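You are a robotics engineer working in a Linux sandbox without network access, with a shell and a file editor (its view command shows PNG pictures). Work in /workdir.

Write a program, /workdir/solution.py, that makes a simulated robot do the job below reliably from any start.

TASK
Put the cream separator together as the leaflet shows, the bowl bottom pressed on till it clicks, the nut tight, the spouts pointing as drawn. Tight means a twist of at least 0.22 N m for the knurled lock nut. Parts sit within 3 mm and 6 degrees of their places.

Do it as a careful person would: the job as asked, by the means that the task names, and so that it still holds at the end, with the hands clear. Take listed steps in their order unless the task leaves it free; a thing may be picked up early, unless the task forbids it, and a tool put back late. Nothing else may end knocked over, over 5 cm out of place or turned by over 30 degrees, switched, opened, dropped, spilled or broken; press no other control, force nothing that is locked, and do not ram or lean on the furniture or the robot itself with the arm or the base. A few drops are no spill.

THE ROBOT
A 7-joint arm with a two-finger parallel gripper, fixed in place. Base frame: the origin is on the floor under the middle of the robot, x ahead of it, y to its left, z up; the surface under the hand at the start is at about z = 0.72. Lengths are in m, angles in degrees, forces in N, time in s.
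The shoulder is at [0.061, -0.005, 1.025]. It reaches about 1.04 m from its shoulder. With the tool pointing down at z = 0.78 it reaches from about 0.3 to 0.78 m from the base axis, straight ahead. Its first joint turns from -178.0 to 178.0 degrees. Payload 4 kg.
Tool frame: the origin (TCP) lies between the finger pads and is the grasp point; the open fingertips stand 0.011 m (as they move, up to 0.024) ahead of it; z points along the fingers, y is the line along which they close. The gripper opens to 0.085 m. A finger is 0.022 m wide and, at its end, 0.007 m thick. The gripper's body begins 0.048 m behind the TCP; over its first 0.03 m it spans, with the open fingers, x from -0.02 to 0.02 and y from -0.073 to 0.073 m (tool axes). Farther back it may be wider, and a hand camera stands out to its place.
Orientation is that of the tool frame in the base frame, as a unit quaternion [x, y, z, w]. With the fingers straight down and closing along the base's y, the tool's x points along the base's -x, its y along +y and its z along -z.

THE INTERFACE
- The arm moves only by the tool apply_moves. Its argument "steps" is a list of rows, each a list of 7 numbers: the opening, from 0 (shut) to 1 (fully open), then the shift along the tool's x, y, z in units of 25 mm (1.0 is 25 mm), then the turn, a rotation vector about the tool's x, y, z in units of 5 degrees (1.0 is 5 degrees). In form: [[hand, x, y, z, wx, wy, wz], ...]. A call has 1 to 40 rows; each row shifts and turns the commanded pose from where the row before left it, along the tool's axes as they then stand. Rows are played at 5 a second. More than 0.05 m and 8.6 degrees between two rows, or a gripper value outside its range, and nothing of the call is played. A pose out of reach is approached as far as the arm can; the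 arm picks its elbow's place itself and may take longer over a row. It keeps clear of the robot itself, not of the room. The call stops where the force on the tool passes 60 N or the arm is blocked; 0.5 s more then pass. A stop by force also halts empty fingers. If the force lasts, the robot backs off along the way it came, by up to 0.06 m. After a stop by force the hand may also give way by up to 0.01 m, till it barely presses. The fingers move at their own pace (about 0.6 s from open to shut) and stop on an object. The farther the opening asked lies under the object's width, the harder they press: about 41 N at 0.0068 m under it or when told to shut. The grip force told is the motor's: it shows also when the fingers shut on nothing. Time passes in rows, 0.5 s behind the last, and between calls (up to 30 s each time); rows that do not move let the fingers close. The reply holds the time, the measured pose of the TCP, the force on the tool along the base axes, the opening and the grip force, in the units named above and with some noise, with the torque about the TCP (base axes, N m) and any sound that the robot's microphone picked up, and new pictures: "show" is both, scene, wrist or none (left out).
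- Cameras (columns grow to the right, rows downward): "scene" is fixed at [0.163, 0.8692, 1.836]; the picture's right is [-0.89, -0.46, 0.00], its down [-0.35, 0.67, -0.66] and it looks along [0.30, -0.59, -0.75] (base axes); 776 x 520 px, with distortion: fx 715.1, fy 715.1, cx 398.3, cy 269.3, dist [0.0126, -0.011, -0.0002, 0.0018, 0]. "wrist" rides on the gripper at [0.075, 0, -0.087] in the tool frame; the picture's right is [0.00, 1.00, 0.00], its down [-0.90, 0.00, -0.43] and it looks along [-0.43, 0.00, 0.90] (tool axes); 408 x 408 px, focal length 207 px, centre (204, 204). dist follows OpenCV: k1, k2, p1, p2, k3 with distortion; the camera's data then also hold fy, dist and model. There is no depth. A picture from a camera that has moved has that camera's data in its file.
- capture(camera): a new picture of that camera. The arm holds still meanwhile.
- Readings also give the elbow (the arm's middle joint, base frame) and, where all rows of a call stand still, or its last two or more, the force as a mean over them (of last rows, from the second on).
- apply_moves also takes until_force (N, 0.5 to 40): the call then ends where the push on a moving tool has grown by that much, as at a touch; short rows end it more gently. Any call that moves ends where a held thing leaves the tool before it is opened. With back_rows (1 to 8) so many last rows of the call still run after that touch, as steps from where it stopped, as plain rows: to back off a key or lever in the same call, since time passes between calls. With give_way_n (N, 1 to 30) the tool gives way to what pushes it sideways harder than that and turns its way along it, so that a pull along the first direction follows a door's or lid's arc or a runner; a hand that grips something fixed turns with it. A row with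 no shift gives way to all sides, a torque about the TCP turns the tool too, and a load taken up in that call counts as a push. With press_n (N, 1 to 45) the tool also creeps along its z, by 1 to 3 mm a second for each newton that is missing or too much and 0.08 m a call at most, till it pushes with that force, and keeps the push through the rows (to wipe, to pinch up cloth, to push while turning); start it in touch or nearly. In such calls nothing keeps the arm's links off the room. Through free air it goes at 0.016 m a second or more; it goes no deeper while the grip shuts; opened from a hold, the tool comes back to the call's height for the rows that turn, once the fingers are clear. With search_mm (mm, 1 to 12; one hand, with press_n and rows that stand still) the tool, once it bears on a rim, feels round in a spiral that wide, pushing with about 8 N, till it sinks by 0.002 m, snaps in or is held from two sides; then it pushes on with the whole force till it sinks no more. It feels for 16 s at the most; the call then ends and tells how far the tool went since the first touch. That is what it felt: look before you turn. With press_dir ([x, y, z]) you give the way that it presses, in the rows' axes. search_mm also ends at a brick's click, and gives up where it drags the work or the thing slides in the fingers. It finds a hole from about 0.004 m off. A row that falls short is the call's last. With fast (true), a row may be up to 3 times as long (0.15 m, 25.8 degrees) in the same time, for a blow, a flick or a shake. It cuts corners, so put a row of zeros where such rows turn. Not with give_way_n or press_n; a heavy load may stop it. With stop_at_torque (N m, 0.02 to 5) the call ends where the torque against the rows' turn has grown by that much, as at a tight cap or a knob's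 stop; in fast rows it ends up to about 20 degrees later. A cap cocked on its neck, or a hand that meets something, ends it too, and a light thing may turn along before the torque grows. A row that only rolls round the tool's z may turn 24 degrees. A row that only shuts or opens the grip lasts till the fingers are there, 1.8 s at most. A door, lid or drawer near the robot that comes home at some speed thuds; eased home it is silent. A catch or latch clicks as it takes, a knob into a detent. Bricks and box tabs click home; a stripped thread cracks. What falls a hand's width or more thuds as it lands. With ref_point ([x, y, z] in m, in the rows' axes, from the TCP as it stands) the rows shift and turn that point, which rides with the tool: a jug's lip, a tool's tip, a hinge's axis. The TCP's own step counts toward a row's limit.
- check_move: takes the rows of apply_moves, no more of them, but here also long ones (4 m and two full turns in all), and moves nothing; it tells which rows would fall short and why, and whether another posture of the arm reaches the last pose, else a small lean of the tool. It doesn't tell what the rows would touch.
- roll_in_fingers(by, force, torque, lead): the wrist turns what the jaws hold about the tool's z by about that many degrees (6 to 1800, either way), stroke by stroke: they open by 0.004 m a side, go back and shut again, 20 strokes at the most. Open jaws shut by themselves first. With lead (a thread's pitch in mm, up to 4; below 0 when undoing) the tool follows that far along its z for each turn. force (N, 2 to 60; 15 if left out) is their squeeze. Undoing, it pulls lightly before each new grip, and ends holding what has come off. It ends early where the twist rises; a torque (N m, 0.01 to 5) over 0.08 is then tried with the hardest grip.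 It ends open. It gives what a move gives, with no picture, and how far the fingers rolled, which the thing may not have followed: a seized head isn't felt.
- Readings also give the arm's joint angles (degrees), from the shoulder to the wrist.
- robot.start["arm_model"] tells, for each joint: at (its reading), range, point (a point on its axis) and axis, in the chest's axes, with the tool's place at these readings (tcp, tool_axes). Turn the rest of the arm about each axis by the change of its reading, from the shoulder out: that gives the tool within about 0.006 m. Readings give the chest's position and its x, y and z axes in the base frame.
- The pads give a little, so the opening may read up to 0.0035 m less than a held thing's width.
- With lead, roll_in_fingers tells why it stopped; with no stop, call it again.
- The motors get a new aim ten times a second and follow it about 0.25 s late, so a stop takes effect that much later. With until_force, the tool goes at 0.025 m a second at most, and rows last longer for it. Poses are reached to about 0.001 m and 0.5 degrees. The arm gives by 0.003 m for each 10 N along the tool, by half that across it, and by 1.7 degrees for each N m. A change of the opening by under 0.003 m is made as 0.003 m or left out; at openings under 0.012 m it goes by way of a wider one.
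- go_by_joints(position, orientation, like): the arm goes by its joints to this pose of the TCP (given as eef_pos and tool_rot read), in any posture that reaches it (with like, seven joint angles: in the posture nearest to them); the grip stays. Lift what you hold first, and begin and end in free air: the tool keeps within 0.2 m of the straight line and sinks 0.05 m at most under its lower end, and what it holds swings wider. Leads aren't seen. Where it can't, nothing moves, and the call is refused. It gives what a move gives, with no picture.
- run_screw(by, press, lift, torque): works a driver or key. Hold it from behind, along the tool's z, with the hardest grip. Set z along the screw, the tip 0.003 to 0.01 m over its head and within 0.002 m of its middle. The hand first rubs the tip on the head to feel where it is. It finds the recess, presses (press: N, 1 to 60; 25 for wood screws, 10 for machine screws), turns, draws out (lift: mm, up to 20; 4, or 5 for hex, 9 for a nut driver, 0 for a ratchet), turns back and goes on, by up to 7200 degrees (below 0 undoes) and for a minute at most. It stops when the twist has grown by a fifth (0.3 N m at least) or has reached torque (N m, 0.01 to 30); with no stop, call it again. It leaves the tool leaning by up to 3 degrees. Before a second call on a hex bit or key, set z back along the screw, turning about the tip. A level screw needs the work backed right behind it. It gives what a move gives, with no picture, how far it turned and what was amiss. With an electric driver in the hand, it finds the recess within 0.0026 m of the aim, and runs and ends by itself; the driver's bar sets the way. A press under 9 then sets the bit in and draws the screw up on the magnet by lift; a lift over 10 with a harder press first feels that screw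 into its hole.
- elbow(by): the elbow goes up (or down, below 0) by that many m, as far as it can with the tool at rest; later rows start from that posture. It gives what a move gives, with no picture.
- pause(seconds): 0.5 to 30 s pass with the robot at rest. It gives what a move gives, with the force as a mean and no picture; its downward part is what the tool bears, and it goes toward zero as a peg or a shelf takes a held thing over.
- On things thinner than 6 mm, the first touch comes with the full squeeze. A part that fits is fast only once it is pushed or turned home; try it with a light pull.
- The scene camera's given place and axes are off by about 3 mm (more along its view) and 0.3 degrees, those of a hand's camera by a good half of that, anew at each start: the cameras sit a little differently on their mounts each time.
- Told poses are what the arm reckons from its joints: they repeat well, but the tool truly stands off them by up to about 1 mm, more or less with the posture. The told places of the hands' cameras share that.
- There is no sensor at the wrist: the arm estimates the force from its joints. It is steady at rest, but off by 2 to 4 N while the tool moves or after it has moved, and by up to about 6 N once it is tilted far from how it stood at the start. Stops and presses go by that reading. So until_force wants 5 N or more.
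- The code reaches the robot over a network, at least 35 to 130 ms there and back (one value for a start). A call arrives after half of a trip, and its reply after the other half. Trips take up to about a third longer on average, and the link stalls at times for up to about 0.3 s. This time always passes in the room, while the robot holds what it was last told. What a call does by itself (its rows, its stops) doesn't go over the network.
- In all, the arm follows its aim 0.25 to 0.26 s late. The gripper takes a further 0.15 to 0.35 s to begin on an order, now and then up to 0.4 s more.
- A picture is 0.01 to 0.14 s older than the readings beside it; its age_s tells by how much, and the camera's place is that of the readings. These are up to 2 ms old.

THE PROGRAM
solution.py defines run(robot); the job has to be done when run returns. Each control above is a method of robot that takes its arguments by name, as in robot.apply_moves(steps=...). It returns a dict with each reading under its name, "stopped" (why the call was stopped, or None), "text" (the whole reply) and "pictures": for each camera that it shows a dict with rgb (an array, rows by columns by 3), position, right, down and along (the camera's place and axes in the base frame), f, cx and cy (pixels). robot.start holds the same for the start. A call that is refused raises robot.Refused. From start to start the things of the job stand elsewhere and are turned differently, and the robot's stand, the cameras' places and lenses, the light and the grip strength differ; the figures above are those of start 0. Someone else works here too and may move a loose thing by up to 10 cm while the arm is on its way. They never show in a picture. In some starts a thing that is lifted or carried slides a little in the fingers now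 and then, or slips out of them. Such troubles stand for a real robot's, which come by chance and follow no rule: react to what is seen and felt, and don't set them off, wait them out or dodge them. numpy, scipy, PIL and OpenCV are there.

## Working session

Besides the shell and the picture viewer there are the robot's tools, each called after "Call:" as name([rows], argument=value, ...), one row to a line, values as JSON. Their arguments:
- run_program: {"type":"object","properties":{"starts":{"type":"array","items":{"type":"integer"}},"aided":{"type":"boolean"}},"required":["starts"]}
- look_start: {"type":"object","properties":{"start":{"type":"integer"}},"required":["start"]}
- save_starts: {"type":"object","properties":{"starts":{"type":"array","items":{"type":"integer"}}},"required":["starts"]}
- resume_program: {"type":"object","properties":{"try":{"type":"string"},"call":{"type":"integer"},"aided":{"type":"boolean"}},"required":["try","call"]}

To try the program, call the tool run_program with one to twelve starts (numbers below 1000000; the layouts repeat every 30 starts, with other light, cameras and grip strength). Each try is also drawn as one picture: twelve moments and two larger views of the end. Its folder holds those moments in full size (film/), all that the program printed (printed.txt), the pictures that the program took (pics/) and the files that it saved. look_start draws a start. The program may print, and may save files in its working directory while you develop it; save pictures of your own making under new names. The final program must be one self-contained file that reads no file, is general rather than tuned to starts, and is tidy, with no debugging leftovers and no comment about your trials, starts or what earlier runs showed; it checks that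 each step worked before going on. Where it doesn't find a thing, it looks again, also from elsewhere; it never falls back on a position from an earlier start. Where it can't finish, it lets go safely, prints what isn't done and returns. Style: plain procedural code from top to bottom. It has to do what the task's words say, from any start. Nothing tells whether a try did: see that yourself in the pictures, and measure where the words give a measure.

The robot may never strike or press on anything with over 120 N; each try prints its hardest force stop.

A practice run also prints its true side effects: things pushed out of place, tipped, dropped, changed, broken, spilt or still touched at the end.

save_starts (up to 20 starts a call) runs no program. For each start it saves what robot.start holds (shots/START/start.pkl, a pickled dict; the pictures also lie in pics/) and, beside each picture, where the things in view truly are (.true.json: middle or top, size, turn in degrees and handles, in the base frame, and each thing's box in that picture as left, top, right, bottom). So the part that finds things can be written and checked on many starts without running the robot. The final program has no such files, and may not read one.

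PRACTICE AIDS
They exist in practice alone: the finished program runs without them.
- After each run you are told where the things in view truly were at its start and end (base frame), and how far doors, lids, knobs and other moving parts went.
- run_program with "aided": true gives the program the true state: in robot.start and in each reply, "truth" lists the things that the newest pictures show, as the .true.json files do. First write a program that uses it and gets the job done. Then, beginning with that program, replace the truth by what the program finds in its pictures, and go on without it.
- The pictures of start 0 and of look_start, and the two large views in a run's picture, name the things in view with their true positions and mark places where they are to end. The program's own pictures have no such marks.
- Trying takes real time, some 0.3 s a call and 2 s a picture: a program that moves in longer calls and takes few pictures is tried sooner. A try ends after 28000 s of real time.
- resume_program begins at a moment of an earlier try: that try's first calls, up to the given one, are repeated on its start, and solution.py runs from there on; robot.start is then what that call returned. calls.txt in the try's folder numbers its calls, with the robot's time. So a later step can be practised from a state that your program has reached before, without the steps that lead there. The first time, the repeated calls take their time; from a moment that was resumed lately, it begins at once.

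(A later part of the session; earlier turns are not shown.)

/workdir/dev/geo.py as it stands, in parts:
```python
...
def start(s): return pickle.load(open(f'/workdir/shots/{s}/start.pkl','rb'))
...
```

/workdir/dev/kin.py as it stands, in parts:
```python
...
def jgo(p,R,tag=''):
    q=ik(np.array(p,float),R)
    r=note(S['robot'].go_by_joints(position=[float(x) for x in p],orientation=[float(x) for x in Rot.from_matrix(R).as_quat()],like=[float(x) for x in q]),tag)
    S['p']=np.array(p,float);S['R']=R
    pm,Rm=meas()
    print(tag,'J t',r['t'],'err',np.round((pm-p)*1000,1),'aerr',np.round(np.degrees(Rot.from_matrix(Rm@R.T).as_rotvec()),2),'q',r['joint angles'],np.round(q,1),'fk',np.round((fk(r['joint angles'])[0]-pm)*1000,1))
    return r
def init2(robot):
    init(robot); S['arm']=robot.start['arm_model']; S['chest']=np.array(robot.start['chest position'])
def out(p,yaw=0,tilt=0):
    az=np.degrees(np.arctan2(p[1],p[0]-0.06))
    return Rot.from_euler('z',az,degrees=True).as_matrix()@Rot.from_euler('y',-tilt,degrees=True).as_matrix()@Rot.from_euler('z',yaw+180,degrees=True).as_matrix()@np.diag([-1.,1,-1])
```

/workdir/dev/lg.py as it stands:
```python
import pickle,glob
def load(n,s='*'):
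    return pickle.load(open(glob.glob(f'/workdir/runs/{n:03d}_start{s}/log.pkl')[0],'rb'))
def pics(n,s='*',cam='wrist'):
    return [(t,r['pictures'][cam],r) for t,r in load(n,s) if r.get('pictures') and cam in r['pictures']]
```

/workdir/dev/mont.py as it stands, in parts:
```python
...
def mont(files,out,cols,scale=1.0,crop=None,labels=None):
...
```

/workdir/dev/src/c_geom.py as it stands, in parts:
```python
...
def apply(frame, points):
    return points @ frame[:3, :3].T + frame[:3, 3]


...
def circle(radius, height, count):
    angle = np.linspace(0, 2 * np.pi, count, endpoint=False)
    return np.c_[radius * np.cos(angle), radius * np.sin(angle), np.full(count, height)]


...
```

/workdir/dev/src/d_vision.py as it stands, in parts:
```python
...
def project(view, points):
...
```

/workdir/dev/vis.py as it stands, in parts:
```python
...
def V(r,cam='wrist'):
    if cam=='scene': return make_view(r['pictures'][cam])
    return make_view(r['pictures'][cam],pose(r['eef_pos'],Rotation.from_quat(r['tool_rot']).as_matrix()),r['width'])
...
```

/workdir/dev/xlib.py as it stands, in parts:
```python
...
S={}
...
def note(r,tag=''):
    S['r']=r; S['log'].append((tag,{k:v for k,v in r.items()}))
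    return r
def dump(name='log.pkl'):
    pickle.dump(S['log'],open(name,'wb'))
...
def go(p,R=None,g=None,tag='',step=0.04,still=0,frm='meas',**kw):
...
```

View /workdir/dev/m1.png

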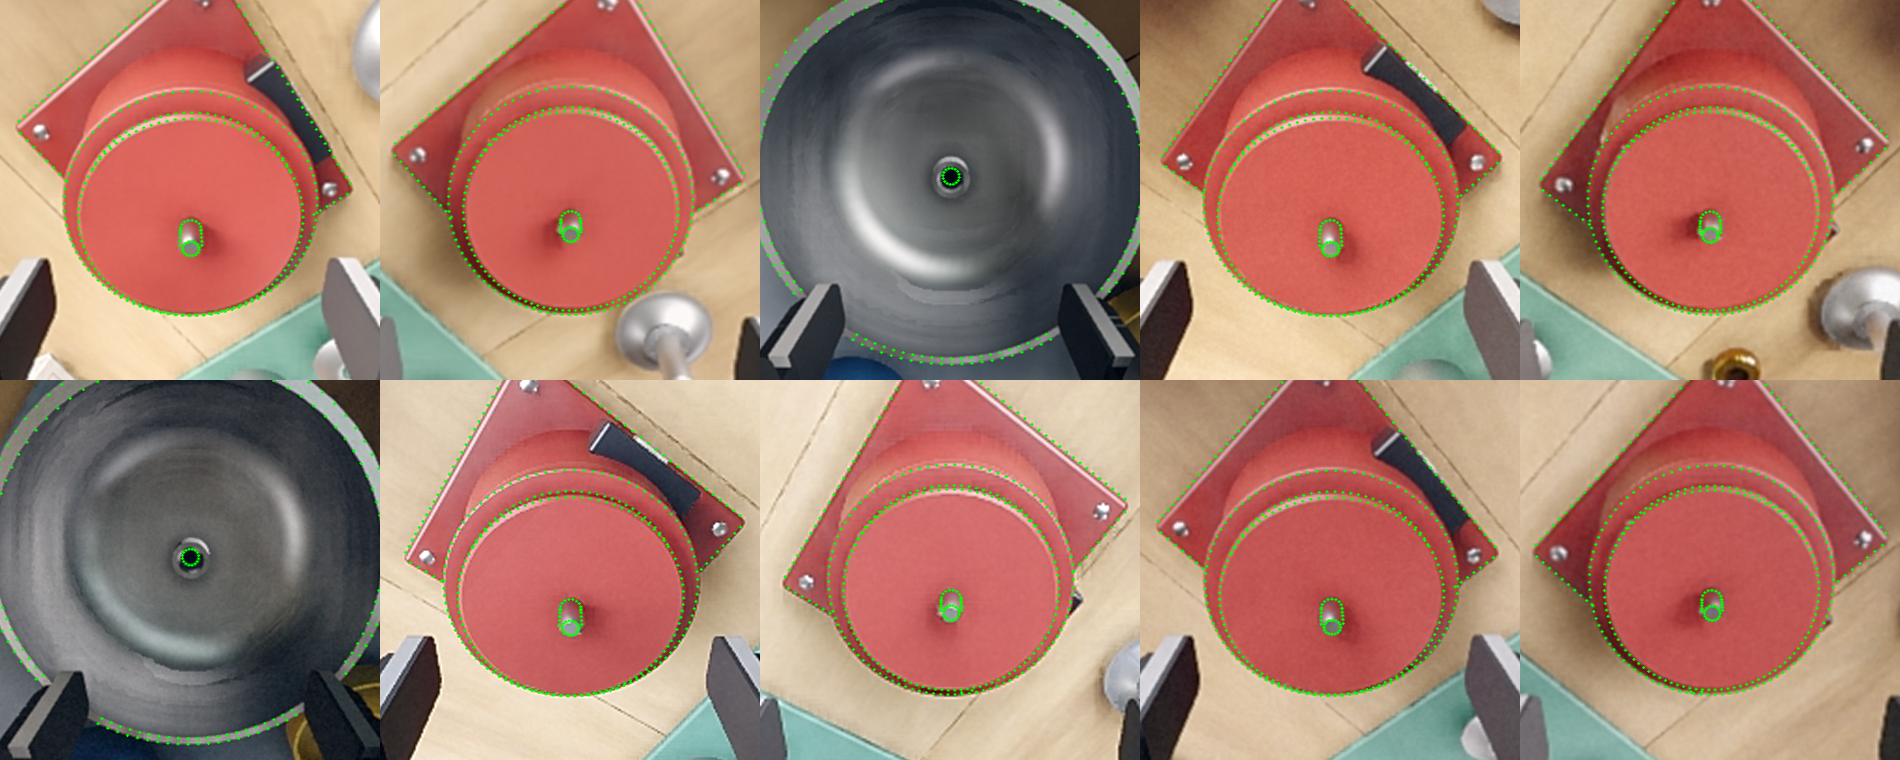

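```bash
cd /workdir/dev; cat > t2.py <<'E'
from vis import *
o=[]
for s in (5,26):
    L=load(7,s);sv=[V(r) for t,r in L if t.startswith('sv')]
    g=np.median([np.sqrt((v['dx']**2+v['dy']**2).sum(2)) for v in sv],0)
    m=np.mean([v['rgb'] for v in sv],0)
    for im in (np.uint8(255*m[:,:,::-1]**0.6),cv2.cvtColor(np.uint8(np.clip(g*2500,0,255)),cv2.COLOR_GRAY2BGR)):
        im=cv2.resize(im[225:335,50:160],None,fx=4.4,fy=4.4,interpolation=cv2.INTER_CUBIC)
        v=sv[0];w=v['width']/2;t=0.007
        for a,b in (((.011,-w,t),(.011,-w,t-.0375)),((-.011,-w,t),(-.011,-w,t-.0375)),((.011,-w,t),(-.011,-w,t)),((.011,-w-.0075,t),(.011,-w-.0075,t-.0375)),((.011,-w,t),(.011,-w-.0075,t))):
            for u in (project(v,apply(v['tool'],np.linspace(a,b,6)))+0.5-[50,225])*4.4: cv2.circle(im,(int(u[0]),int(u[1])),2,(0,255,0),-1)
        o.append(im)
mont(o,'m1.png',4)
E
python3 t2.py
```

```text
(no output)
```

View /workdir/dev/m1.png

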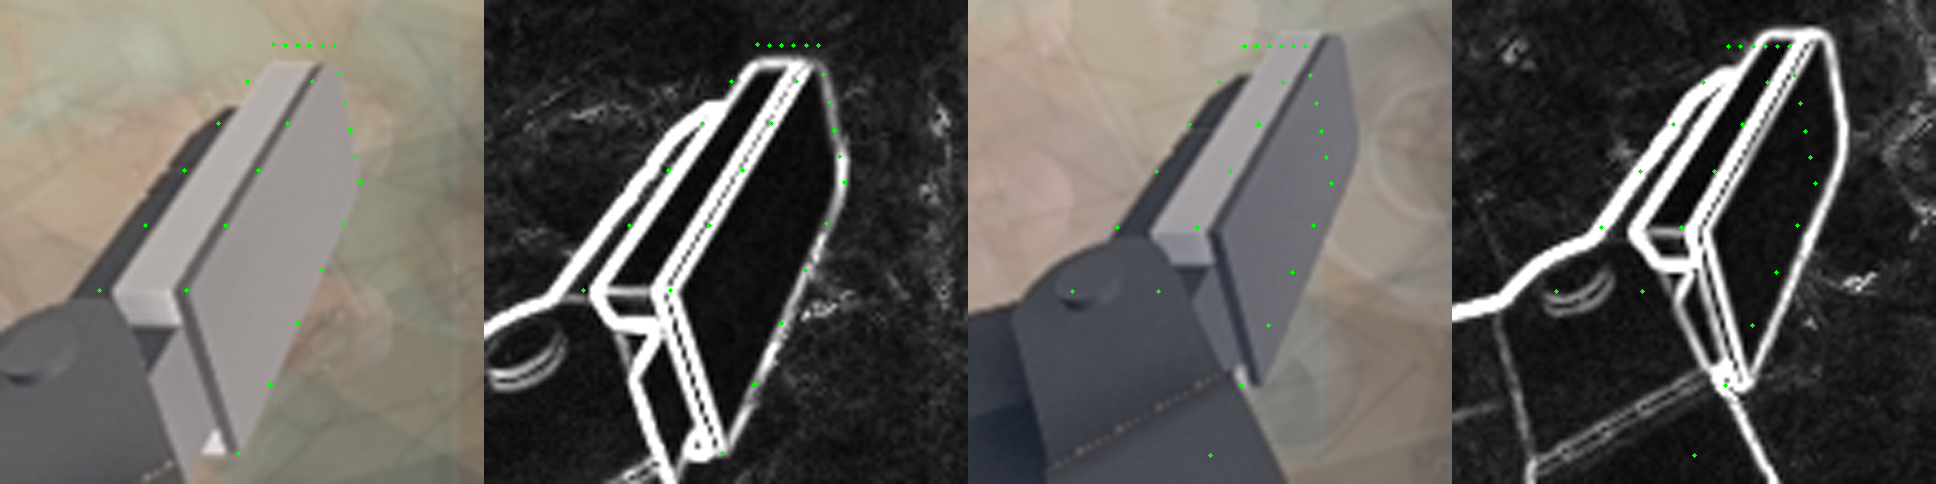

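```bash
cd /workdir/dev; cat > ex4.py <<'E'
def run(robot):
    init2(robot)
    t=[t for t in robot.start['truth'] if t['name']=='separator base'][0]
    b=np.array(t['centre']);a=np.radians(t['yaw']+90);back=np.array([np.cos(a),np.sin(a),0]);left=np.array([-np.sin(a),np.cos(a),0])
    p=np.array([b[0],b[1],1.0])
    jgo(p,out(p,0,0),'j')
    go(p,S['R'],frm='cmd',tag='first',show='both')
    p=np.array([b[0],b[1],0.86]);go(p,out(p,0,0),frm='cmd',tag='cal0',show='wrist',still=1)
    for n in (6,-12):
        r=note(robot.apply_moves(steps=[[1,0,0,0,0,0,4*np.sign(n)]]*abs(n)+[[1,0,0,0,0,0,0]],show='wrist'),f'cal{n}');print(r['joint angles'])
    r=note(robot.apply_moves(steps=[[1,0,0,0,0,0,4]]*6),'x')
    go(p+[0,0,0.14],frm='cmd')
    for u,v,t in ((-0.06,-0.12,15),(-0.06,-0.36,15),(0.13,-0.28,25),(0.13,0.05,25),(0.13,0.38,25),(-0.06,0.40,15),(-0.06,0.16,15)):
        p=b+back*u+left*v;p[2]=1.0
        d=p[:2]-[0.06,0];r=np.linalg.norm(d);ex=max(0,r-0.04-0.68)
        p[:2]=[0.06,0]+d/r*(r-0.04-ex)
        go(p,out(p,0,t+np.degrees(np.arctan(ex/0.38))),frm='cmd',tag=f'sv{u}_{v}',show='wrist',still=1)
    dump()
E
cat xlib.py kin.py ex4.py | sed 's/^    print(tag/    if 0: print(tag/' > ../solution.py
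```

```text
(no output)
```

Call:
run_program(starts=[0,1,2,3,4,5,6,8,10,12,13,14], aided=true)

```text
start 0: the program ran to its end; ended at 37 s after 14 calls; force stops 0; side effects: none; picture: runs/008_start0/film.png
truly, at the start (base frame, m): separator base middle [0.58, -0.085, 0.77], turned -90.0 degrees; rubber ring middle [0.429, 0.169, 0.737], turned -89.0 degrees; cone disc middle [0.427, 0.25, 0.743], turned -89.0 degrees; cone disc middle [0.511, 0.09, 0.743], turned -89.0 degrees; cone disc middle [0.51, 0.171, 0.743], turned -89.0 degrees; cone disc middle [0.508, 0.252, 0.743], turned -89.0 degrees; cone disc middle [0.593, 0.091, 0.743], turned -89.0 degrees; cone disc middle [0.592, 0.172, 0.743], turned -89.0 degrees; top disc middle [0.574, 0.395, 0.731], turned 178.0 degrees; bowl hood middle [0.674, 0.093, 0.75], turned -89.0 degrees; skim milk spout middle [0.491, -0.276, 0.765], turned -85.0 degrees; cream spout middle [0.5, -0.507, 0.741], turned 175.0 degrees; float chamber middle [0.664, -0.261, 0.744], turned -85.0 degrees; float middle [0.667, 0.304, 0.735], turned 106.0 degrees; milk tank middle [0.713, -0.496, 0.766], turned -173.0 degrees; tap pin middle [0.466, 0.322, 0.776], turned -89.0 degrees
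truly, at the end (base frame, m): separator base middle [0.58, -0.085, 0.77], turned -90.0 degrees; rubber ring middle [0.429, 0.169, 0.737], turned -89.0 degrees; cone disc middle [0.427, 0.25, 0.743], turned -89.0 degrees; cone disc middle [0.511, 0.09, 0.743], turned -89.0 degrees; cone disc middle [0.51, 0.171, 0.743], turned -89.0 degrees; cone disc middle [0.508, 0.252, 0.743], turned -89.0 degrees; cone disc middle [0.593, 0.091, 0.743], turned -89.0 degrees; cone disc middle [0.592, 0.172, 0.743], turned -89.0 degrees; top disc middle [0.574, 0.395, 0.731], turned 178.0 degrees; bowl hood middle [0.674, 0.093, 0.75], turned -89.0 degrees; skim milk spout middle [0.491, -0.276, 0.765], turned -85.0 degrees; cream spout middle [0.5, -0.507, 0.741], turned 175.0 degrees; float chamber middle [0.664, -0.261, 0.744], turned -85.0 degrees; float middle [0.667, 0.304, 0.735], turned 106.0 degrees; milk tank middle [0.713, -0.496, 0.766], turned -173.0 degrees; tap pin middle [0.466, 0.322, 0.776], turned -89.0 degrees
[28.4, 63.7, 82.2, 86.9, -63.2, 84.2, -73.8]
[-43.9, 66.8, -80.8, 83.8, 66.0, 83.9, 74.4]

start 1: the program ran to its end; ended at 35 s after 14 calls; force stops 0; side effects: none; picture: runs/008_start1/film.png
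truly, at the start (base frame, m): separator base middle [0.63, -0.035, 0.77], turned -90.0 degrees; rubber ring middle [0.471, 0.233, 0.737], turned -91.0 degrees; cone disc middle [0.473, 0.314, 0.743], turned -91.0 degrees; cone disc middle [0.551, 0.151, 0.743], turned -91.0 degrees; cone disc middle [0.552, 0.232, 0.743], turned -91.0 degrees; cone disc middle [0.554, 0.313, 0.743], turned -91.0 degrees; cone disc middle [0.633, 0.15, 0.743], turned -91.0 degrees; cone disc middle [0.634, 0.231, 0.743], turned -91.0 degrees; top disc middle [0.519, 0.04, 0.731], turned 82.0 degrees; bowl hood middle [0.714, 0.149, 0.75], turned -91.0 degrees; skim milk spout middle [0.514, -0.271, 0.765], turned -78.0 degrees; cream spout middle [0.516, -0.427, 0.741], turned -168.0 degrees; float chamber middle [0.684, -0.235, 0.744], turned -78.0 degrees; float middle [0.764, 0.391, 0.734], turned 84.0 degrees; milk tank middle [0.754, -0.477, 0.767], turned 123.0 degrees; tap pin middle [0.514, 0.385, 0.776], turned -91.0 degrees
truly, at the end (base frame, m): separator base middle [0.63, -0.035, 0.77], turned -90.0 degrees; rubber ring middle [0.471, 0.233, 0.737], turned -91.0 degrees; cone disc middle [0.473, 0.314, 0.743], turned -91.0 degrees; cone disc middle [0.551, 0.151, 0.743], turned -91.0 degrees; cone disc middle [0.552, 0.232, 0.743], turned -91.0 degrees; cone disc middle [0.554, 0.313, 0.743], turned -91.0 degrees; cone disc middle [0.633, 0.15, 0.743], turned -91.0 degrees; cone disc middle [0.634, 0.231, 0.743], turned -91.0 degrees; top disc middle [0.519, 0.04, 0.731], turned 82.0 degrees; bowl hood middle [0.714, 0.149, 0.75], turned -91.0 degrees; skim milk spout middle [0.514, -0.271, 0.765], turned -78.0 degrees; float chamber middle [0.684, -0.235,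 0.744], turned -78.0 degrees; float middle [0.764, 0.391, 0.734], turned 84.0 degrees; milk tank middle [0.754, -0.477, 0.767], turned 123.0 degrees; tap pin middle [0.514, 0.385, 0.776], turned -91.0 degrees; bowl bottom middle [0.43, 0.068, 0.756], turned 165.0 degrees
[28.9, 63.6, 76.5, 76.3, -61.2, 84.2, -80.8]
[-32.6, 64.1, -70.6, 73.1, 59.2, 80.6, 83.2]

start 2: the program ran to its end; ended at 34 s after 14 calls; force stops 0; side effects: none; picture: runs/008_start2/film.png
truly, at the start (base frame, m): separator base middle [0.53, 0.015, 0.77], turned -90.0 degrees; rubber ring middle [0.378, 0.278, 0.737], turned -90.0 degrees; cone disc middle [0.378, 0.359, 0.743], turned -90.0 degrees; cone disc middle [0.459, 0.197, 0.743], turned -90.0 degrees; cone disc middle [0.459, 0.278, 0.743], turned -90.0 degrees; cone disc middle [0.459, 0.359, 0.743], turned -90.0 degrees; cone disc middle [0.541, 0.197, 0.743], turned -90.0 degrees; cone disc middle [0.541, 0.278, 0.743], turned -90.0 degrees; top disc middle [0.481, 0.513, 0.731], turned -150.0 degrees; bowl hood middle [0.622, 0.197, 0.75], turned -90.0 degrees; skim milk spout middle [0.438, -0.195, 0.765], turned -87.0 degrees; cream spout middle [0.408, -0.394, 0.741], turned 99.0 degrees; float chamber middle [0.611, -0.186, 0.744], turned -87.0 degrees; float middle [0.376, 0.529, 0.728], turned 55.0 degrees; milk tank middle [0.659, -0.39, 0.768], turned 108.0 degrees; tap pin middle [0.418, 0.43, 0.776], turned -90.0 degrees
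truly, at the end (base frame, m): separator base middle [0.53, 0.015, 0.77], turned -90.0 degrees; rubber ring middle [0.378, 0.278, 0.737], turned -90.0 degrees; cone disc middle [0.378, 0.359, 0.743], turned -90.0 degrees; cone disc middle [0.459, 0.197, 0.743], turned -90.0 degrees; cone disc middle [0.459, 0.278, 0.743], turned -90.0 degrees; cone disc middle [0.459, 0.359, 0.743], turned -90.0 degrees; cone disc middle [0.541, 0.197, 0.743], turned -90.0 degrees; cone disc middle [0.541, 0.278, 0.743], turned -90.0 degrees; top disc middle [0.481, 0.513, 0.731], turned -150.0 degrees; bowl hood middle [0.622, 0.197, 0.75], turned -90.0 degrees; skim milk spout middle [0.438, -0.195, 0.765], turned -87.0 degrees; cream spout middle [0.408, -0.394, 0.741], turned 99.0 degrees; float chamber middle [0.611, -0.186, 0.744], turned -87.0 degrees; float middle [0.376, 0.529, 0.728], turned 55.0 degrees; milk tank middle [0.659, -0.39, 0.768], turned 108.0 degrees; tap pin middle [0.418, 0.43, 0.776], turned -90.0 degrees
[44.4, 59.3, 82.6, 98.9, -60.1, 79.1, -68.6]
[-37.8, 63.1, -81.1, 95.6, 63.5, 79.4, 68.6]

start 3: the program ran to its end; ended at 33 s after 14 calls; force stops 0; side effects: none; picture: runs/008_start3/film.png
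truly, at the start (base frame, m): separator base middle [0.53, 0.065, 0.77], turned -90.0 degrees; rubber ring middle [0.362, 0.322, 0.737], turned -87.0 degrees; cone disc middle [0.358, 0.403, 0.743], turned -87.0 degrees; cone disc middle [0.447, 0.245, 0.743], turned -87.0 degrees; cone disc middle [0.443, 0.326, 0.743], turned -87.0 degrees; cone disc middle [0.439, 0.407, 0.743], turned -87.0 degrees; cone disc middle [0.529, 0.249, 0.743], turned -87.0 degrees; cone disc middle [0.525, 0.33, 0.743], turned -87.0 degrees; top disc middle [0.596, 0.505, 0.738], turned 149.0 degrees; bowl hood middle [0.61, 0.253, 0.75], turned -87.0 degrees; skim milk spout middle [0.449, -0.152, 0.765], turned -92.0 degrees; cream spout middle [0.389, -0.411, 0.74], turned -67.0 degrees; float chamber middle [0.76, -0.033, 0.737], turned -60.0 degrees; float middle [0.636, 0.365, 0.735], turned -51.0 degrees; milk tank middle [0.619, -0.335, 0.768], turned 165.0 degrees; tap pin middle [0.395, 0.476, 0.776], turned -87.0 degrees
truly, at the end (base frame, m): separator base middle [0.53, 0.065, 0.77], turned -90.0 degrees; rubber ring middle [0.362, 0.322, 0.737], turned -87.0 degrees; cone disc middle [0.358, 0.403, 0.743], turned -87.0 degrees; cone disc middle [0.447, 0.245, 0.743], turned -87.0 degrees; cone disc middle [0.443, 0.326, 0.743], turned -87.0 degrees; cone disc middle [0.439, 0.407, 0.743], turned -87.0 degrees; cone disc middle [0.529, 0.249, 0.743], turned -87.0 degrees; cone disc middle [0.525, 0.33, 0.743], turned -87.0 degrees; top disc middle [0.596, 0.505, 0.738], turned 149.0 degrees; bowl hood middle [0.61, 0.253, 0.75], turned -87.0 degrees; skim milk spout middle [0.449, -0.152, 0.765], turned -92.0 degrees; cream spout middle [0.389, -0.411, 0.74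], turned -67.0 degrees; float chamber middle [0.76, -0.033, 0.737], turned -60.0 degrees; float middle [0.636, 0.365, 0.735], turned -51.0 degrees; milk tank middle [0.619, -0.335, 0.768], turned 165.0 degrees; tap pin middle [0.395, 0.476, 0.776], turned -87.0 degrees
[50.0, 59.6, 82.5, 98.0, -60.4, 79.6, -69.1]
[-31.4, 63.5, -81.2, 95.0, 64.0, 79.8, 68.6]

start 4: the program ran to its end; ended at 35 s after 14 calls; force stops 0; side effects: none; picture: runs/008_start4/film.png
truly, at the start (base frame, m): separator base middle [0.63, 0.115, 0.77], turned -90.0 degrees; rubber ring middle [0.478, 0.378, 0.737], turned -90.0 degrees; cone disc middle [0.478, 0.459, 0.743], turned -90.0 degrees; cone disc middle [0.559, 0.297, 0.743], turned -90.0 degrees; cone disc middle [0.559, 0.378, 0.743], turned -90.0 degrees; cone disc middle [0.559, 0.459, 0.743], turned -90.0 degrees; cone disc middle [0.641, 0.297, 0.743], turned -90.0 degrees; cone disc middle [0.641, 0.378, 0.743], turned -90.0 degrees; top disc middle [0.455, 0.598, 0.731], turned -162.0 degrees; bowl hood middle [0.722, 0.297, 0.75], turned -90.0 degrees; skim milk spout middle [0.535, -0.065, 0.765], turned -88.0 degrees; cream spout middle [0.513, -0.271, 0.741], turned 176.0 degrees; float chamber middle [0.708, -0.059, 0.744], turned -88.0 degrees; float middle [0.72, 0.412, 0.735], turned -50.0 degrees; milk tank middle [0.723, -0.318, 0.767], turned 79.0 degrees; tap pin middle [0.518, 0.53, 0.776], turned -90.0 degrees
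truly, at the end (base frame, m): separator base middle [0.63, 0.115, 0.77], turned -90.0 degrees; rubber ring middle [0.478, 0.378, 0.737], turned -90.0 degrees; cone disc middle [0.478, 0.459, 0.743], turned -90.0 degrees; cone disc middle [0.559, 0.297, 0.743], turned -90.0 degrees; cone disc middle [0.559, 0.378, 0.743], turned -90.0 degrees; cone disc middle [0.559, 0.459, 0.743], turned -90.0 degrees; cone disc middle [0.641, 0.297, 0.743], turned -90.0 degrees; cone disc middle [0.641, 0.378, 0.743], turned -90.0 degrees; top disc middle [0.455, 0.598, 0.731], turned -162.0 degrees; bowl hood middle [0.722, 0.297, 0.75], turned -90.0 degrees; skim milk spout middle [0.535, -0.065, 0.765], turned -88.0 degrees; cream spout middle [0.513, -0.271, 0.741], turned 176.0 degrees; float chamber middle [0.708, -0.059, 0.744], turned -88.0 degrees; float middle [0.72, 0.412, 0.735], turned -50.0 degrees; milk tank middle [0.723, -0.318, 0.767], turned 79.0 degrees; tap pin middle [0.518, 0.53, 0.776], turned -90.0 degrees
[42.7, 64.3, 76.0, 73.5, -61.3, 85.0, -82.3]
[-15.7, 63.1, -66.6, 70.2, 56.3, 79.7, 85.8]

start 5: the program ran to its end; ended at 36 s after 14 calls; force stops 0; side effects: none; picture: runs/008_start5/film.png
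truly, at the start (base frame, m): separator base middle [0.58, -0.035, 0.77], turned -90.0 degrees; rubber ring middle [0.428, 0.228, 0.737], turned -90.0 degrees; cone disc middle [0.428, 0.309, 0.743], turned -90.0 degrees; cone disc middle [0.509, 0.147, 0.743], turned -90.0 degrees; cone disc middle [0.509, 0.228, 0.743], turned -90.0 degrees; cone disc middle [0.509, 0.309, 0.743], turned -90.0 degrees; cone disc middle [0.591, 0.147, 0.743], turned -90.0 degrees; cone disc middle [0.591, 0.228, 0.743], turned -90.0 degrees; top disc middle [0.57, 0.393, 0.738], turned 161.0 degrees; bowl hood middle [0.672, 0.147, 0.75], turned -90.0 degrees; skim milk spout middle [0.473, -0.258, 0.765], turned -82.0 degrees; cream spout middle [0.417, -0.489, 0.741], turned -9.0 degrees; float chamber middle [0.781, -0.152, 0.737], turned 1.0 degrees; float middle [0.709, 0.373, 0.735], turned 122.0 degrees; milk tank middle [0.612, -0.438, 0.768], turned -6.0 degrees; tap pin middle [0.468, 0.38, 0.776], turned -90.0 degrees
truly, at the end (base frame, m): separator base middle [0.58, -0.035, 0.77], turned -90.0 degrees; rubber ring middle [0.428, 0.228, 0.737], turned -90.0 degrees; cone disc middle [0.428, 0.309, 0.743], turned -90.0 degrees; cone disc middle [0.509, 0.147, 0.743], turned -90.0 degrees; cone disc middle [0.509, 0.228, 0.743], turned -90.0 degrees; cone disc middle [0.509, 0.309, 0.743], turned -90.0 degrees; cone disc middle [0.591, 0.147, 0.743], turned -90.0 degrees; cone disc middle [0.591, 0.228, 0.743], turned -90.0 degrees; top disc middle [0.57, 0.393, 0.738], turned 161.0 degrees; bowl hood middle [0.672, 0.147, 0.75], turned -90.0 degrees; skim milk spout middle [0.473, -0.258, 0.765], turned -82.0 degrees; cream spout middle [0.417, -0.489, 0.741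], turned -9.0 degrees; float chamber middle [0.781, -0.152, 0.737], turned 1.0 degrees; float middle [0.709, 0.373, 0.735], turned 122.0 degrees; milk tank middle [0.612, -0.438, 0.768], turned -6.0 degrees; tap pin middle [0.468, 0.38, 0.776], turned -90.0 degrees
[34.2, 63.2, 82.1, 88.2, -63.1, 83.8, -73.1]
[-38.9, 66.7, -81.1, 84.8, 66.0, 84.0, 73.4]

start 6: the program ran to its end; ended at 34 s after 14 calls; force stops 0; side effects: none; picture: runs/008_start6/film.png
truly, at the start (base frame, m): separator base middle [0.53, 0.015, 0.77], turned -90.0 degrees; rubber ring middle [0.394, 0.283, 0.737], turned -89.0 degrees; cone disc middle [0.392, 0.364, 0.743], turned -89.0 degrees; cone disc middle [0.477, 0.204, 0.743], turned -89.0 degrees; cone disc middle [0.475, 0.285, 0.743], turned -89.0 degrees; cone disc middle [0.473, 0.366, 0.743], turned -89.0 degrees; cone disc middle [0.559, 0.206, 0.743], turned -89.0 degrees; cone disc middle [0.557, 0.287, 0.743], turned -89.0 degrees; top disc middle [0.369, 0.503, 0.731], turned 67.0 degrees; bowl hood middle [0.64, 0.208, 0.75], turned -89.0 degrees; skim milk spout middle [0.44, -0.208, 0.765], turned -86.0 degrees; cream spout middle [0.449, -0.451, 0.741], turned -9.0 degrees; float chamber middle [0.613, -0.195, 0.744], turned -86.0 degrees; float middle [0.558, 0.485, 0.733], turned 171.0 degrees; milk tank middle [0.693, -0.408, 0.766], turned -76.0 degrees; tap pin middle [0.43, 0.436, 0.776], turned -89.0 degrees
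truly, at the end (base frame, m): separator base middle [0.605, -0.007, 0.77], turned -86.0 degrees; rubber ring middle [0.394, 0.283, 0.737], turned -89.0 degrees; cone disc middle [0.392, 0.364, 0.743], turned -89.0 degrees; cone disc middle [0.477, 0.204, 0.743], turned -89.0 degrees; cone disc middle [0.475, 0.285, 0.743], turned -89.0 degrees; cone disc middle [0.473, 0.366, 0.743], turned -89.0 degrees; cone disc middle [0.559, 0.206, 0.743], turned -89.0 degrees; cone disc middle [0.557, 0.287, 0.743], turned -89.0 degrees; top disc middle [0.369, 0.503, 0.731], turned 67.0 degrees; bowl hood middle [0.64, 0.208, 0.75], turned -89.0 degrees; skim milk spout middle [0.44, -0.208, 0.765], turned -86.0 degrees; cream spout middle [0.449, -0.451, 0.741], turned -9.0 degrees; float chamber middle [0.613, -0.195, 0.744], turned -86.0 degrees; float middle [0.558, 0.485, 0.733], turned 171.0 degrees; milk tank middle [0.693, -0.408, 0.766], turned -76.0 degrees; tap pin middle [0.43, 0.436, 0.776], turned -89.0 degrees
[44.5, 59.4, 82.8, 99.1, -60.4, 79.2, -68.5]
[-37.6, 63.1, -81.2, 95.7, 63.7, 79.7, 68.4]

start 8: the program ran to its end; ended at 35 s after 14 calls; force stops 0; side effects: none; picture: runs/008_start8/film.png
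truly, at the start (base frame, m): separator base middle [0.53, 0.065, 0.77], turned -90.0 degrees; rubber ring middle [0.383, 0.331, 0.737], turned -88.0 degrees; cone disc middle [0.38, 0.412, 0.743], turned -88.0 degrees; cone disc middle [0.467, 0.254, 0.743], turned -88.0 degrees; cone disc middle [0.464, 0.335, 0.743], turned -88.0 degrees; cone disc middle [0.461, 0.416, 0.743], turned -88.0 degrees; cone disc middle [0.549, 0.257, 0.743], turned -88.0 degrees; cone disc middle [0.546, 0.338, 0.743], turned -88.0 degrees; top disc middle [0.66, 0.453, 0.738], turned -130.0 degrees; bowl hood middle [0.37, 0.05, 0.743], turned 22.0 degrees; skim milk spout middle [0.445, -0.121, 0.765], turned -89.0 degrees; cream spout middle [0.418, -0.274, 0.741], turned -179.0 degrees; float chamber middle [0.618, -0.117, 0.744], turned -89.0 degrees; float middle [0.495, 0.519, 0.735], turned 89.0 degrees; milk tank middle [0.628, -0.311, 0.768], turned -171.0 degrees; tap pin middle [0.417, 0.485, 0.776], turned -88.0 degrees
truly, at the end (base frame, m): separator base middle [0.53, 0.065, 0.77], turned -90.0 degrees; rubber ring middle [0.383, 0.331, 0.737], turned -88.0 degrees; cone disc middle [0.38, 0.412, 0.743], turned -88.0 degrees; cone disc middle [0.467, 0.254, 0.743], turned -88.0 degrees; cone disc middle [0.464, 0.335, 0.743], turned -88.0 degrees; cone disc middle [0.461, 0.416, 0.743], turned -88.0 degrees; cone disc middle [0.549, 0.257, 0.743], turned -88.0 degrees; cone disc middle [0.546, 0.338, 0.743], turned -88.0 degrees; top disc middle [0.66, 0.453, 0.738], turned -130.0 degrees; bowl hood middle [0.37, 0.05, 0.743], turned 22.0 degrees; skim milk spout middle [0.445, -0.121, 0.765], turned -89.0 degrees; cream spout middle [0.418, -0.274, 0.741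], turned -179.0 degrees; float chamber middle [0.618, -0.117, 0.744], turned -89.0 degrees; float middle [0.495, 0.519, 0.735], turned 89.0 degrees; milk tank middle [0.628, -0.311, 0.768], turned -171.0 degrees; tap pin middle [0.417, 0.485, 0.776], turned -88.0 degrees
[50.1, 59.6, 82.5, 98.0, -60.3, 79.5, -69.0]
[-31.4, 63.4, -81.2, 94.9, 63.9, 79.8, 68.8]

start 10: the program ran to its end; ended at 36 s after 14 calls; force stops 0; side effects: none; picture: runs/008_start10/film.png
truly, at the start (base frame, m): separator base middle [0.63, -0.035, 0.77], turned -90.0 degrees; rubber ring middle [0.476, 0.23, 0.737], turned -82.0 degrees; cone disc middle [0.465, 0.31, 0.743], turned -82.0 degrees; cone disc middle [0.568, 0.161, 0.743], turned -82.0 degrees; cone disc middle [0.556, 0.241, 0.743], turned -82.0 degrees; cone disc middle [0.545, 0.322, 0.743], turned -82.0 degrees; cone disc middle [0.649, 0.173, 0.743], turned -82.0 degrees; cone disc middle [0.638, 0.253, 0.743], turned -82.0 degrees; top disc middle [0.425, 0.19, 0.735], turned 144.0 degrees; bowl hood middle [0.729, 0.184, 0.75], turned -82.0 degrees; skim milk spout middle [0.452, -0.145, 0.758], turned -10.0 degrees; cream spout middle [0.551, -0.518, 0.738], turned -20.0 degrees; float chamber middle [0.874, -0.125, 0.737], turned -167.0 degrees; float middle [0.605, 0.43, 0.735], turned 123.0 degrees; milk tank middle [0.746, -0.428, 0.768], turned -176.0 degrees; tap pin middle [0.495, 0.386, 0.776], turned -82.0 degrees
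truly, at the end (base frame, m): separator base middle [0.63, -0.035, 0.77], turned -90.0 degrees; rubber ring middle [0.476, 0.23, 0.737], turned -82.0 degrees; cone disc middle [0.465, 0.31, 0.743], turned -82.0 degrees; cone disc middle [0.568, 0.161, 0.743], turned -82.0 degrees; cone disc middle [0.556, 0.241, 0.743], turned -82.0 degrees; cone disc middle [0.545, 0.322, 0.743], turned -82.0 degrees; cone disc middle [0.649, 0.173, 0.743], turned -82.0 degrees; cone disc middle [0.638, 0.253, 0.743], turned -82.0 degrees; top disc middle [0.425, 0.19, 0.735], turned 144.0 degrees; bowl hood middle [0.729, 0.184, 0.75], turned -82.0 degrees; skim milk spout middle [0.452, -0.145, 0.758], turned -10.0 degrees; cream spout middle [0.551, -0.518, 0.738], turned -20.0 degrees; float chamber middle [0.874, -0.125, 0.737], turned -167.0 degrees; float middle [0.605, 0.43, 0.735], turned 123.0 degrees; milk tank middle [0.746, -0.428, 0.768], turned -176.0 degrees; tap pin middle [0.495, 0.386, 0.776], turned -82.0 degrees
[28.9, 63.6, 76.4, 76.3, -61.1, 84.0, -80.8]
[-32.4, 63.9, -70.1, 73.0, 58.9, 80.5, 83.2]

start 12: the program ran to its end; ended at 34 s after 14 calls; force stops 0; side effects: none; picture: runs/008_start12/film.png
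truly, at the start (base frame, m): separator base middle [0.68, 0.015, 0.77], turned -90.0 degrees; rubber ring middle [0.528, 0.278, 0.737], turned -90.0 degrees; cone disc middle [0.528, 0.359, 0.743], turned -90.0 degrees; cone disc middle [0.609, 0.197, 0.743], turned -90.0 degrees; cone disc middle [0.609, 0.278, 0.743], turned -90.0 degrees; cone disc middle [0.609, 0.359, 0.743], turned -90.0 degrees; cone disc middle [0.691, 0.197, 0.743], turned -90.0 degrees; cone disc middle [0.691, 0.278, 0.743], turned -90.0 degrees; top disc middle [0.599, 0.51, 0.731], turned 38.0 degrees; bowl hood middle [0.516, -0.035, 0.743], turned 33.0 degrees; skim milk spout middle [0.582, -0.185, 0.765], turned -93.0 degrees; cream spout middle [0.5, -0.381, 0.741], turned 9.0 degrees; float chamber middle [0.755, -0.194, 0.744], turned -93.0 degrees; float middle [0.782, 0.421, 0.735], turned 81.0 degrees; milk tank middle [0.725, -0.424, 0.768], turned -113.0 degrees; tap pin middle [0.568, 0.43, 0.776], turned -90.0 degrees
truly, at the end (base frame, m): separator base middle [0.68, 0.015, 0.77], turned -90.0 degrees; rubber ring middle [0.528, 0.278, 0.737], turned -90.0 degrees; cone disc middle [0.528, 0.359, 0.743], turned -90.0 degrees; cone disc middle [0.609, 0.197, 0.743], turned -90.0 degrees; cone disc middle [0.609, 0.278, 0.743], turned -90.0 degrees; cone disc middle [0.609, 0.359, 0.743], turned -90.0 degrees; cone disc middle [0.691, 0.197, 0.743], turned -90.0 degrees; cone disc middle [0.691, 0.278, 0.743], turned -90.0 degrees; top disc middle [0.599, 0.51, 0.731], turned 38.0 degrees; bowl hood middle [0.516, -0.035, 0.743], turned 33.0 degrees; skim milk spout middle [0.582, -0.185, 0.765], turned -93.0 degrees; cream spout middle [0.5, -0.381, 0.741],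 turned 9.0 degrees; float chamber middle [0.755, -0.194, 0.744], turned -93.0 degrees; float middle [0.782, 0.421, 0.735], turned 81.0 degrees; milk tank middle [0.725, -0.424, 0.768], turned -113.0 degrees; tap pin middle [0.568, 0.43, 0.776], turned -90.0 degrees
[25.7, 62.2, 63.4, 62.2, -52.9, 82.3, -91.5]
[-19.7, 62.8, -57.1, 59.5, 49.4, 79.3, 93.9]

start 13: the program ran to its end; ended at 34 s after 14 calls; force stops 0; side effects: none; picture: runs/008_start13/film.png
truly, at the start (base frame, m): separator base middle [0.505, 0.315, 0.77], turned -45.0 degrees; rubber ring middle [0.216, 0.408, 0.737], turned -42.0 degrees; cone disc middle [0.156, 0.463, 0.743], turned -42.0 degrees; cone disc middle [0.33, 0.414, 0.743], turned -42.0 degrees; cone disc middle [0.27, 0.468, 0.743], turned -42.0 degrees; cone disc middle [0.21, 0.523, 0.743], turned -42.0 degrees; cone disc middle [0.385, 0.475, 0.743], turned -42.0 degrees; cone disc middle [0.325, 0.529, 0.743], turned -42.0 degrees; top disc middle [0.3, 0.685, 0.738], turned 177.0 degrees; bowl hood middle [0.44, 0.535, 0.75], turned -42.0 degrees; skim milk spout middle [0.58, 0.082, 0.765], turned -46.0 degrees; cream spout middle [0.661, -0.099, 0.741], turned -87.0 degrees; float chamber middle [0.706, 0.202, 0.744], turned -46.0 degrees; float middle [0.373, 0.611, 0.735], turned 132.0 degrees; milk tank middle [0.88, 0.05, 0.768], turned 172.0 degrees; tap pin middle [0.13, 0.54, 0.776], turned -42.0 degrees
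truly, at the end (base frame, m): separator base middle [0.505, 0.315, 0.77], turned -45.0 degrees; rubber ring middle [0.216, 0.408, 0.737], turned -42.0 degrees; cone disc middle [0.156, 0.463, 0.743], turned -42.0 degrees; cone disc middle [0.33, 0.414, 0.743], turned -42.0 degrees; cone disc middle [0.27, 0.468, 0.743], turned -42.0 degrees; cone disc middle [0.21, 0.523, 0.743], turned -42.0 degrees; cone disc middle [0.385, 0.475, 0.743], turned -42.0 degrees; cone disc middle [0.325, 0.529, 0.743], turned -42.0 degrees; top disc middle [0.3, 0.685, 0.738], turned 177.0 degrees; bowl hood middle [0.44, 0.535, 0.75], turned -42.0 degrees; skim milk spout middle [0.58, 0.082, 0.765], turned -46.0 degrees; cream spout middle [0.661, -0.099, 0.741], turned -87.0 degrees; float chamber middle [0.706, 0.202, 0.744], turned -46.0 degrees; float middle [0.373, 0.611, 0.735], turned 132.0 degrees; milk tank middle [0.88, 0.05, 0.768], turned 172.0 degrees; tap pin middle [0.13, 0.54, 0.776], turned -42.0 degrees
[71.0, 64.7, 81.5, 82.5, -63.7, 85.5, -76.2]
[2.5, 68.4, -81.3, 79.3, 67.3, 86.0, 76.1]

start 14: the program ran to its end; ended at 34 s after 14 calls; force stops 0; side effects: none; picture: runs/008_start14/film.png
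truly, at the start (base frame, m): separator base middle [0.68, 0.015, 0.77], turned -90.0 degrees; rubber ring middle [0.528, 0.278, 0.737], turned -90.0 degrees; cone disc middle [0.528, 0.359, 0.743], turned -90.0 degrees; cone disc middle [0.609, 0.197, 0.743], turned -90.0 degrees; cone disc middle [0.609, 0.278, 0.743], turned -90.0 degrees; cone disc middle [0.609, 0.359, 0.743], turned -90.0 degrees; cone disc middle [0.691, 0.197, 0.743], turned -90.0 degrees; cone disc middle [0.691, 0.278, 0.743], turned -90.0 degrees; top disc middle [0.541, 0.081, 0.731], turned -141.0 degrees; bowl hood middle [0.845, -0.056, 0.743], turned -174.0 degrees; skim milk spout middle [0.508, -0.109, 0.76], turned -161.0 degrees; cream spout middle [0.533, -0.46, 0.739], turned -19.0 degrees; float chamber middle [0.754, -0.183, 0.744], turned -90.0 degrees; float middle [0.785, 0.453, 0.735], turned -112.0 degrees; milk tank middle [0.731, -0.371, 0.768], turned 105.0 degrees; tap pin middle [0.568, 0.43, 0.776], turned -90.0 degrees
truly, at the end (base frame, m): separator base middle [0.68, 0.015, 0.77], turned -90.0 degrees; rubber ring middle [0.528, 0.278, 0.737], turned -90.0 degrees; cone disc middle [0.528, 0.359, 0.743], turned -90.0 degrees; cone disc middle [0.609, 0.197, 0.743], turned -90.0 degrees; cone disc middle [0.609, 0.278, 0.743], turned -90.0 degrees; cone disc middle [0.609, 0.359, 0.743], turned -90.0 degrees; cone disc middle [0.691, 0.197, 0.743], turned -90.0 degrees; cone disc middle [0.691, 0.278, 0.743], turned -90.0 degrees; top disc middle [0.541, 0.081, 0.731], turned -141.0 degrees; bowl hood middle [0.845, -0.056, 0.743], turned -174.0 degrees; skim milk spout middle [0.508, -0.109, 0.76], turned -161.0 degrees; cream spout middle [0.533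, -0.46, 0.739], turned -19.0 degrees; float chamber middle [0.754, -0.183, 0.744], turned -90.0 degrees; float middle [0.785, 0.453, 0.735], turned -112.0 degrees; milk tank middle [0.731, -0.371, 0.768], turned 105.0 degrees; tap pin middle [0.568, 0.43, 0.776], turned -90.0 degrees
[25.9, 62.1, 63.6, 62.6, -53.1, 82.1, -91.1]
[-19.7, 62.7, -57.0, 59.5, 49.3, 79.2, 93.6]
```

```bash
cd /workdir; ls; ls dev dev/src runs; wc -l dev/src/* dev/*.py
```

```text
dev
pics
runs
shots
solution.py
start0
dev:
ex1.py
ex2.py
ex3.py
ex4.py
geo.py
gm.py
kin.py
leaf.py
lg.py
m1.png
m2.png
m3.png
mont.py
p1.py
prof.py
src
t1.py
t2.py
vis.py
xlib.py

dev/src:
a_head.py
b_shapes.py
c_geom.py
d_vision.py

runs:
002_start1
004_start0
005_start0
006_start0
007_start13
007_start26
007_start3
007_start5
008_start0
008_start1
008_start10
008_start12
008_start13
008_start14
008_start2
008_start3
008_start4
008_start5
008_start6
008_start8
   17 dev/src/a_head.py
   67 dev/src/b_shapes.py
   67 dev/src/c_geom.py
  208 dev/src/d_vision.py
   14 dev/ex1.py
   27 dev/ex2.py
   19 dev/ex3.py
   18 dev/ex4.py
   25 dev/geo.py
   19 dev/gm.py
   34 dev/kin.py
   30 dev/leaf.py
    5 dev/lg.py
   15 dev/mont.py
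    9 dev/p1.py
   55 dev/prof.py
   16 dev/t1.py
   13 dev/t2.py
   32 dev/vis.py
   47 dev/xlib.py
  737 total
```

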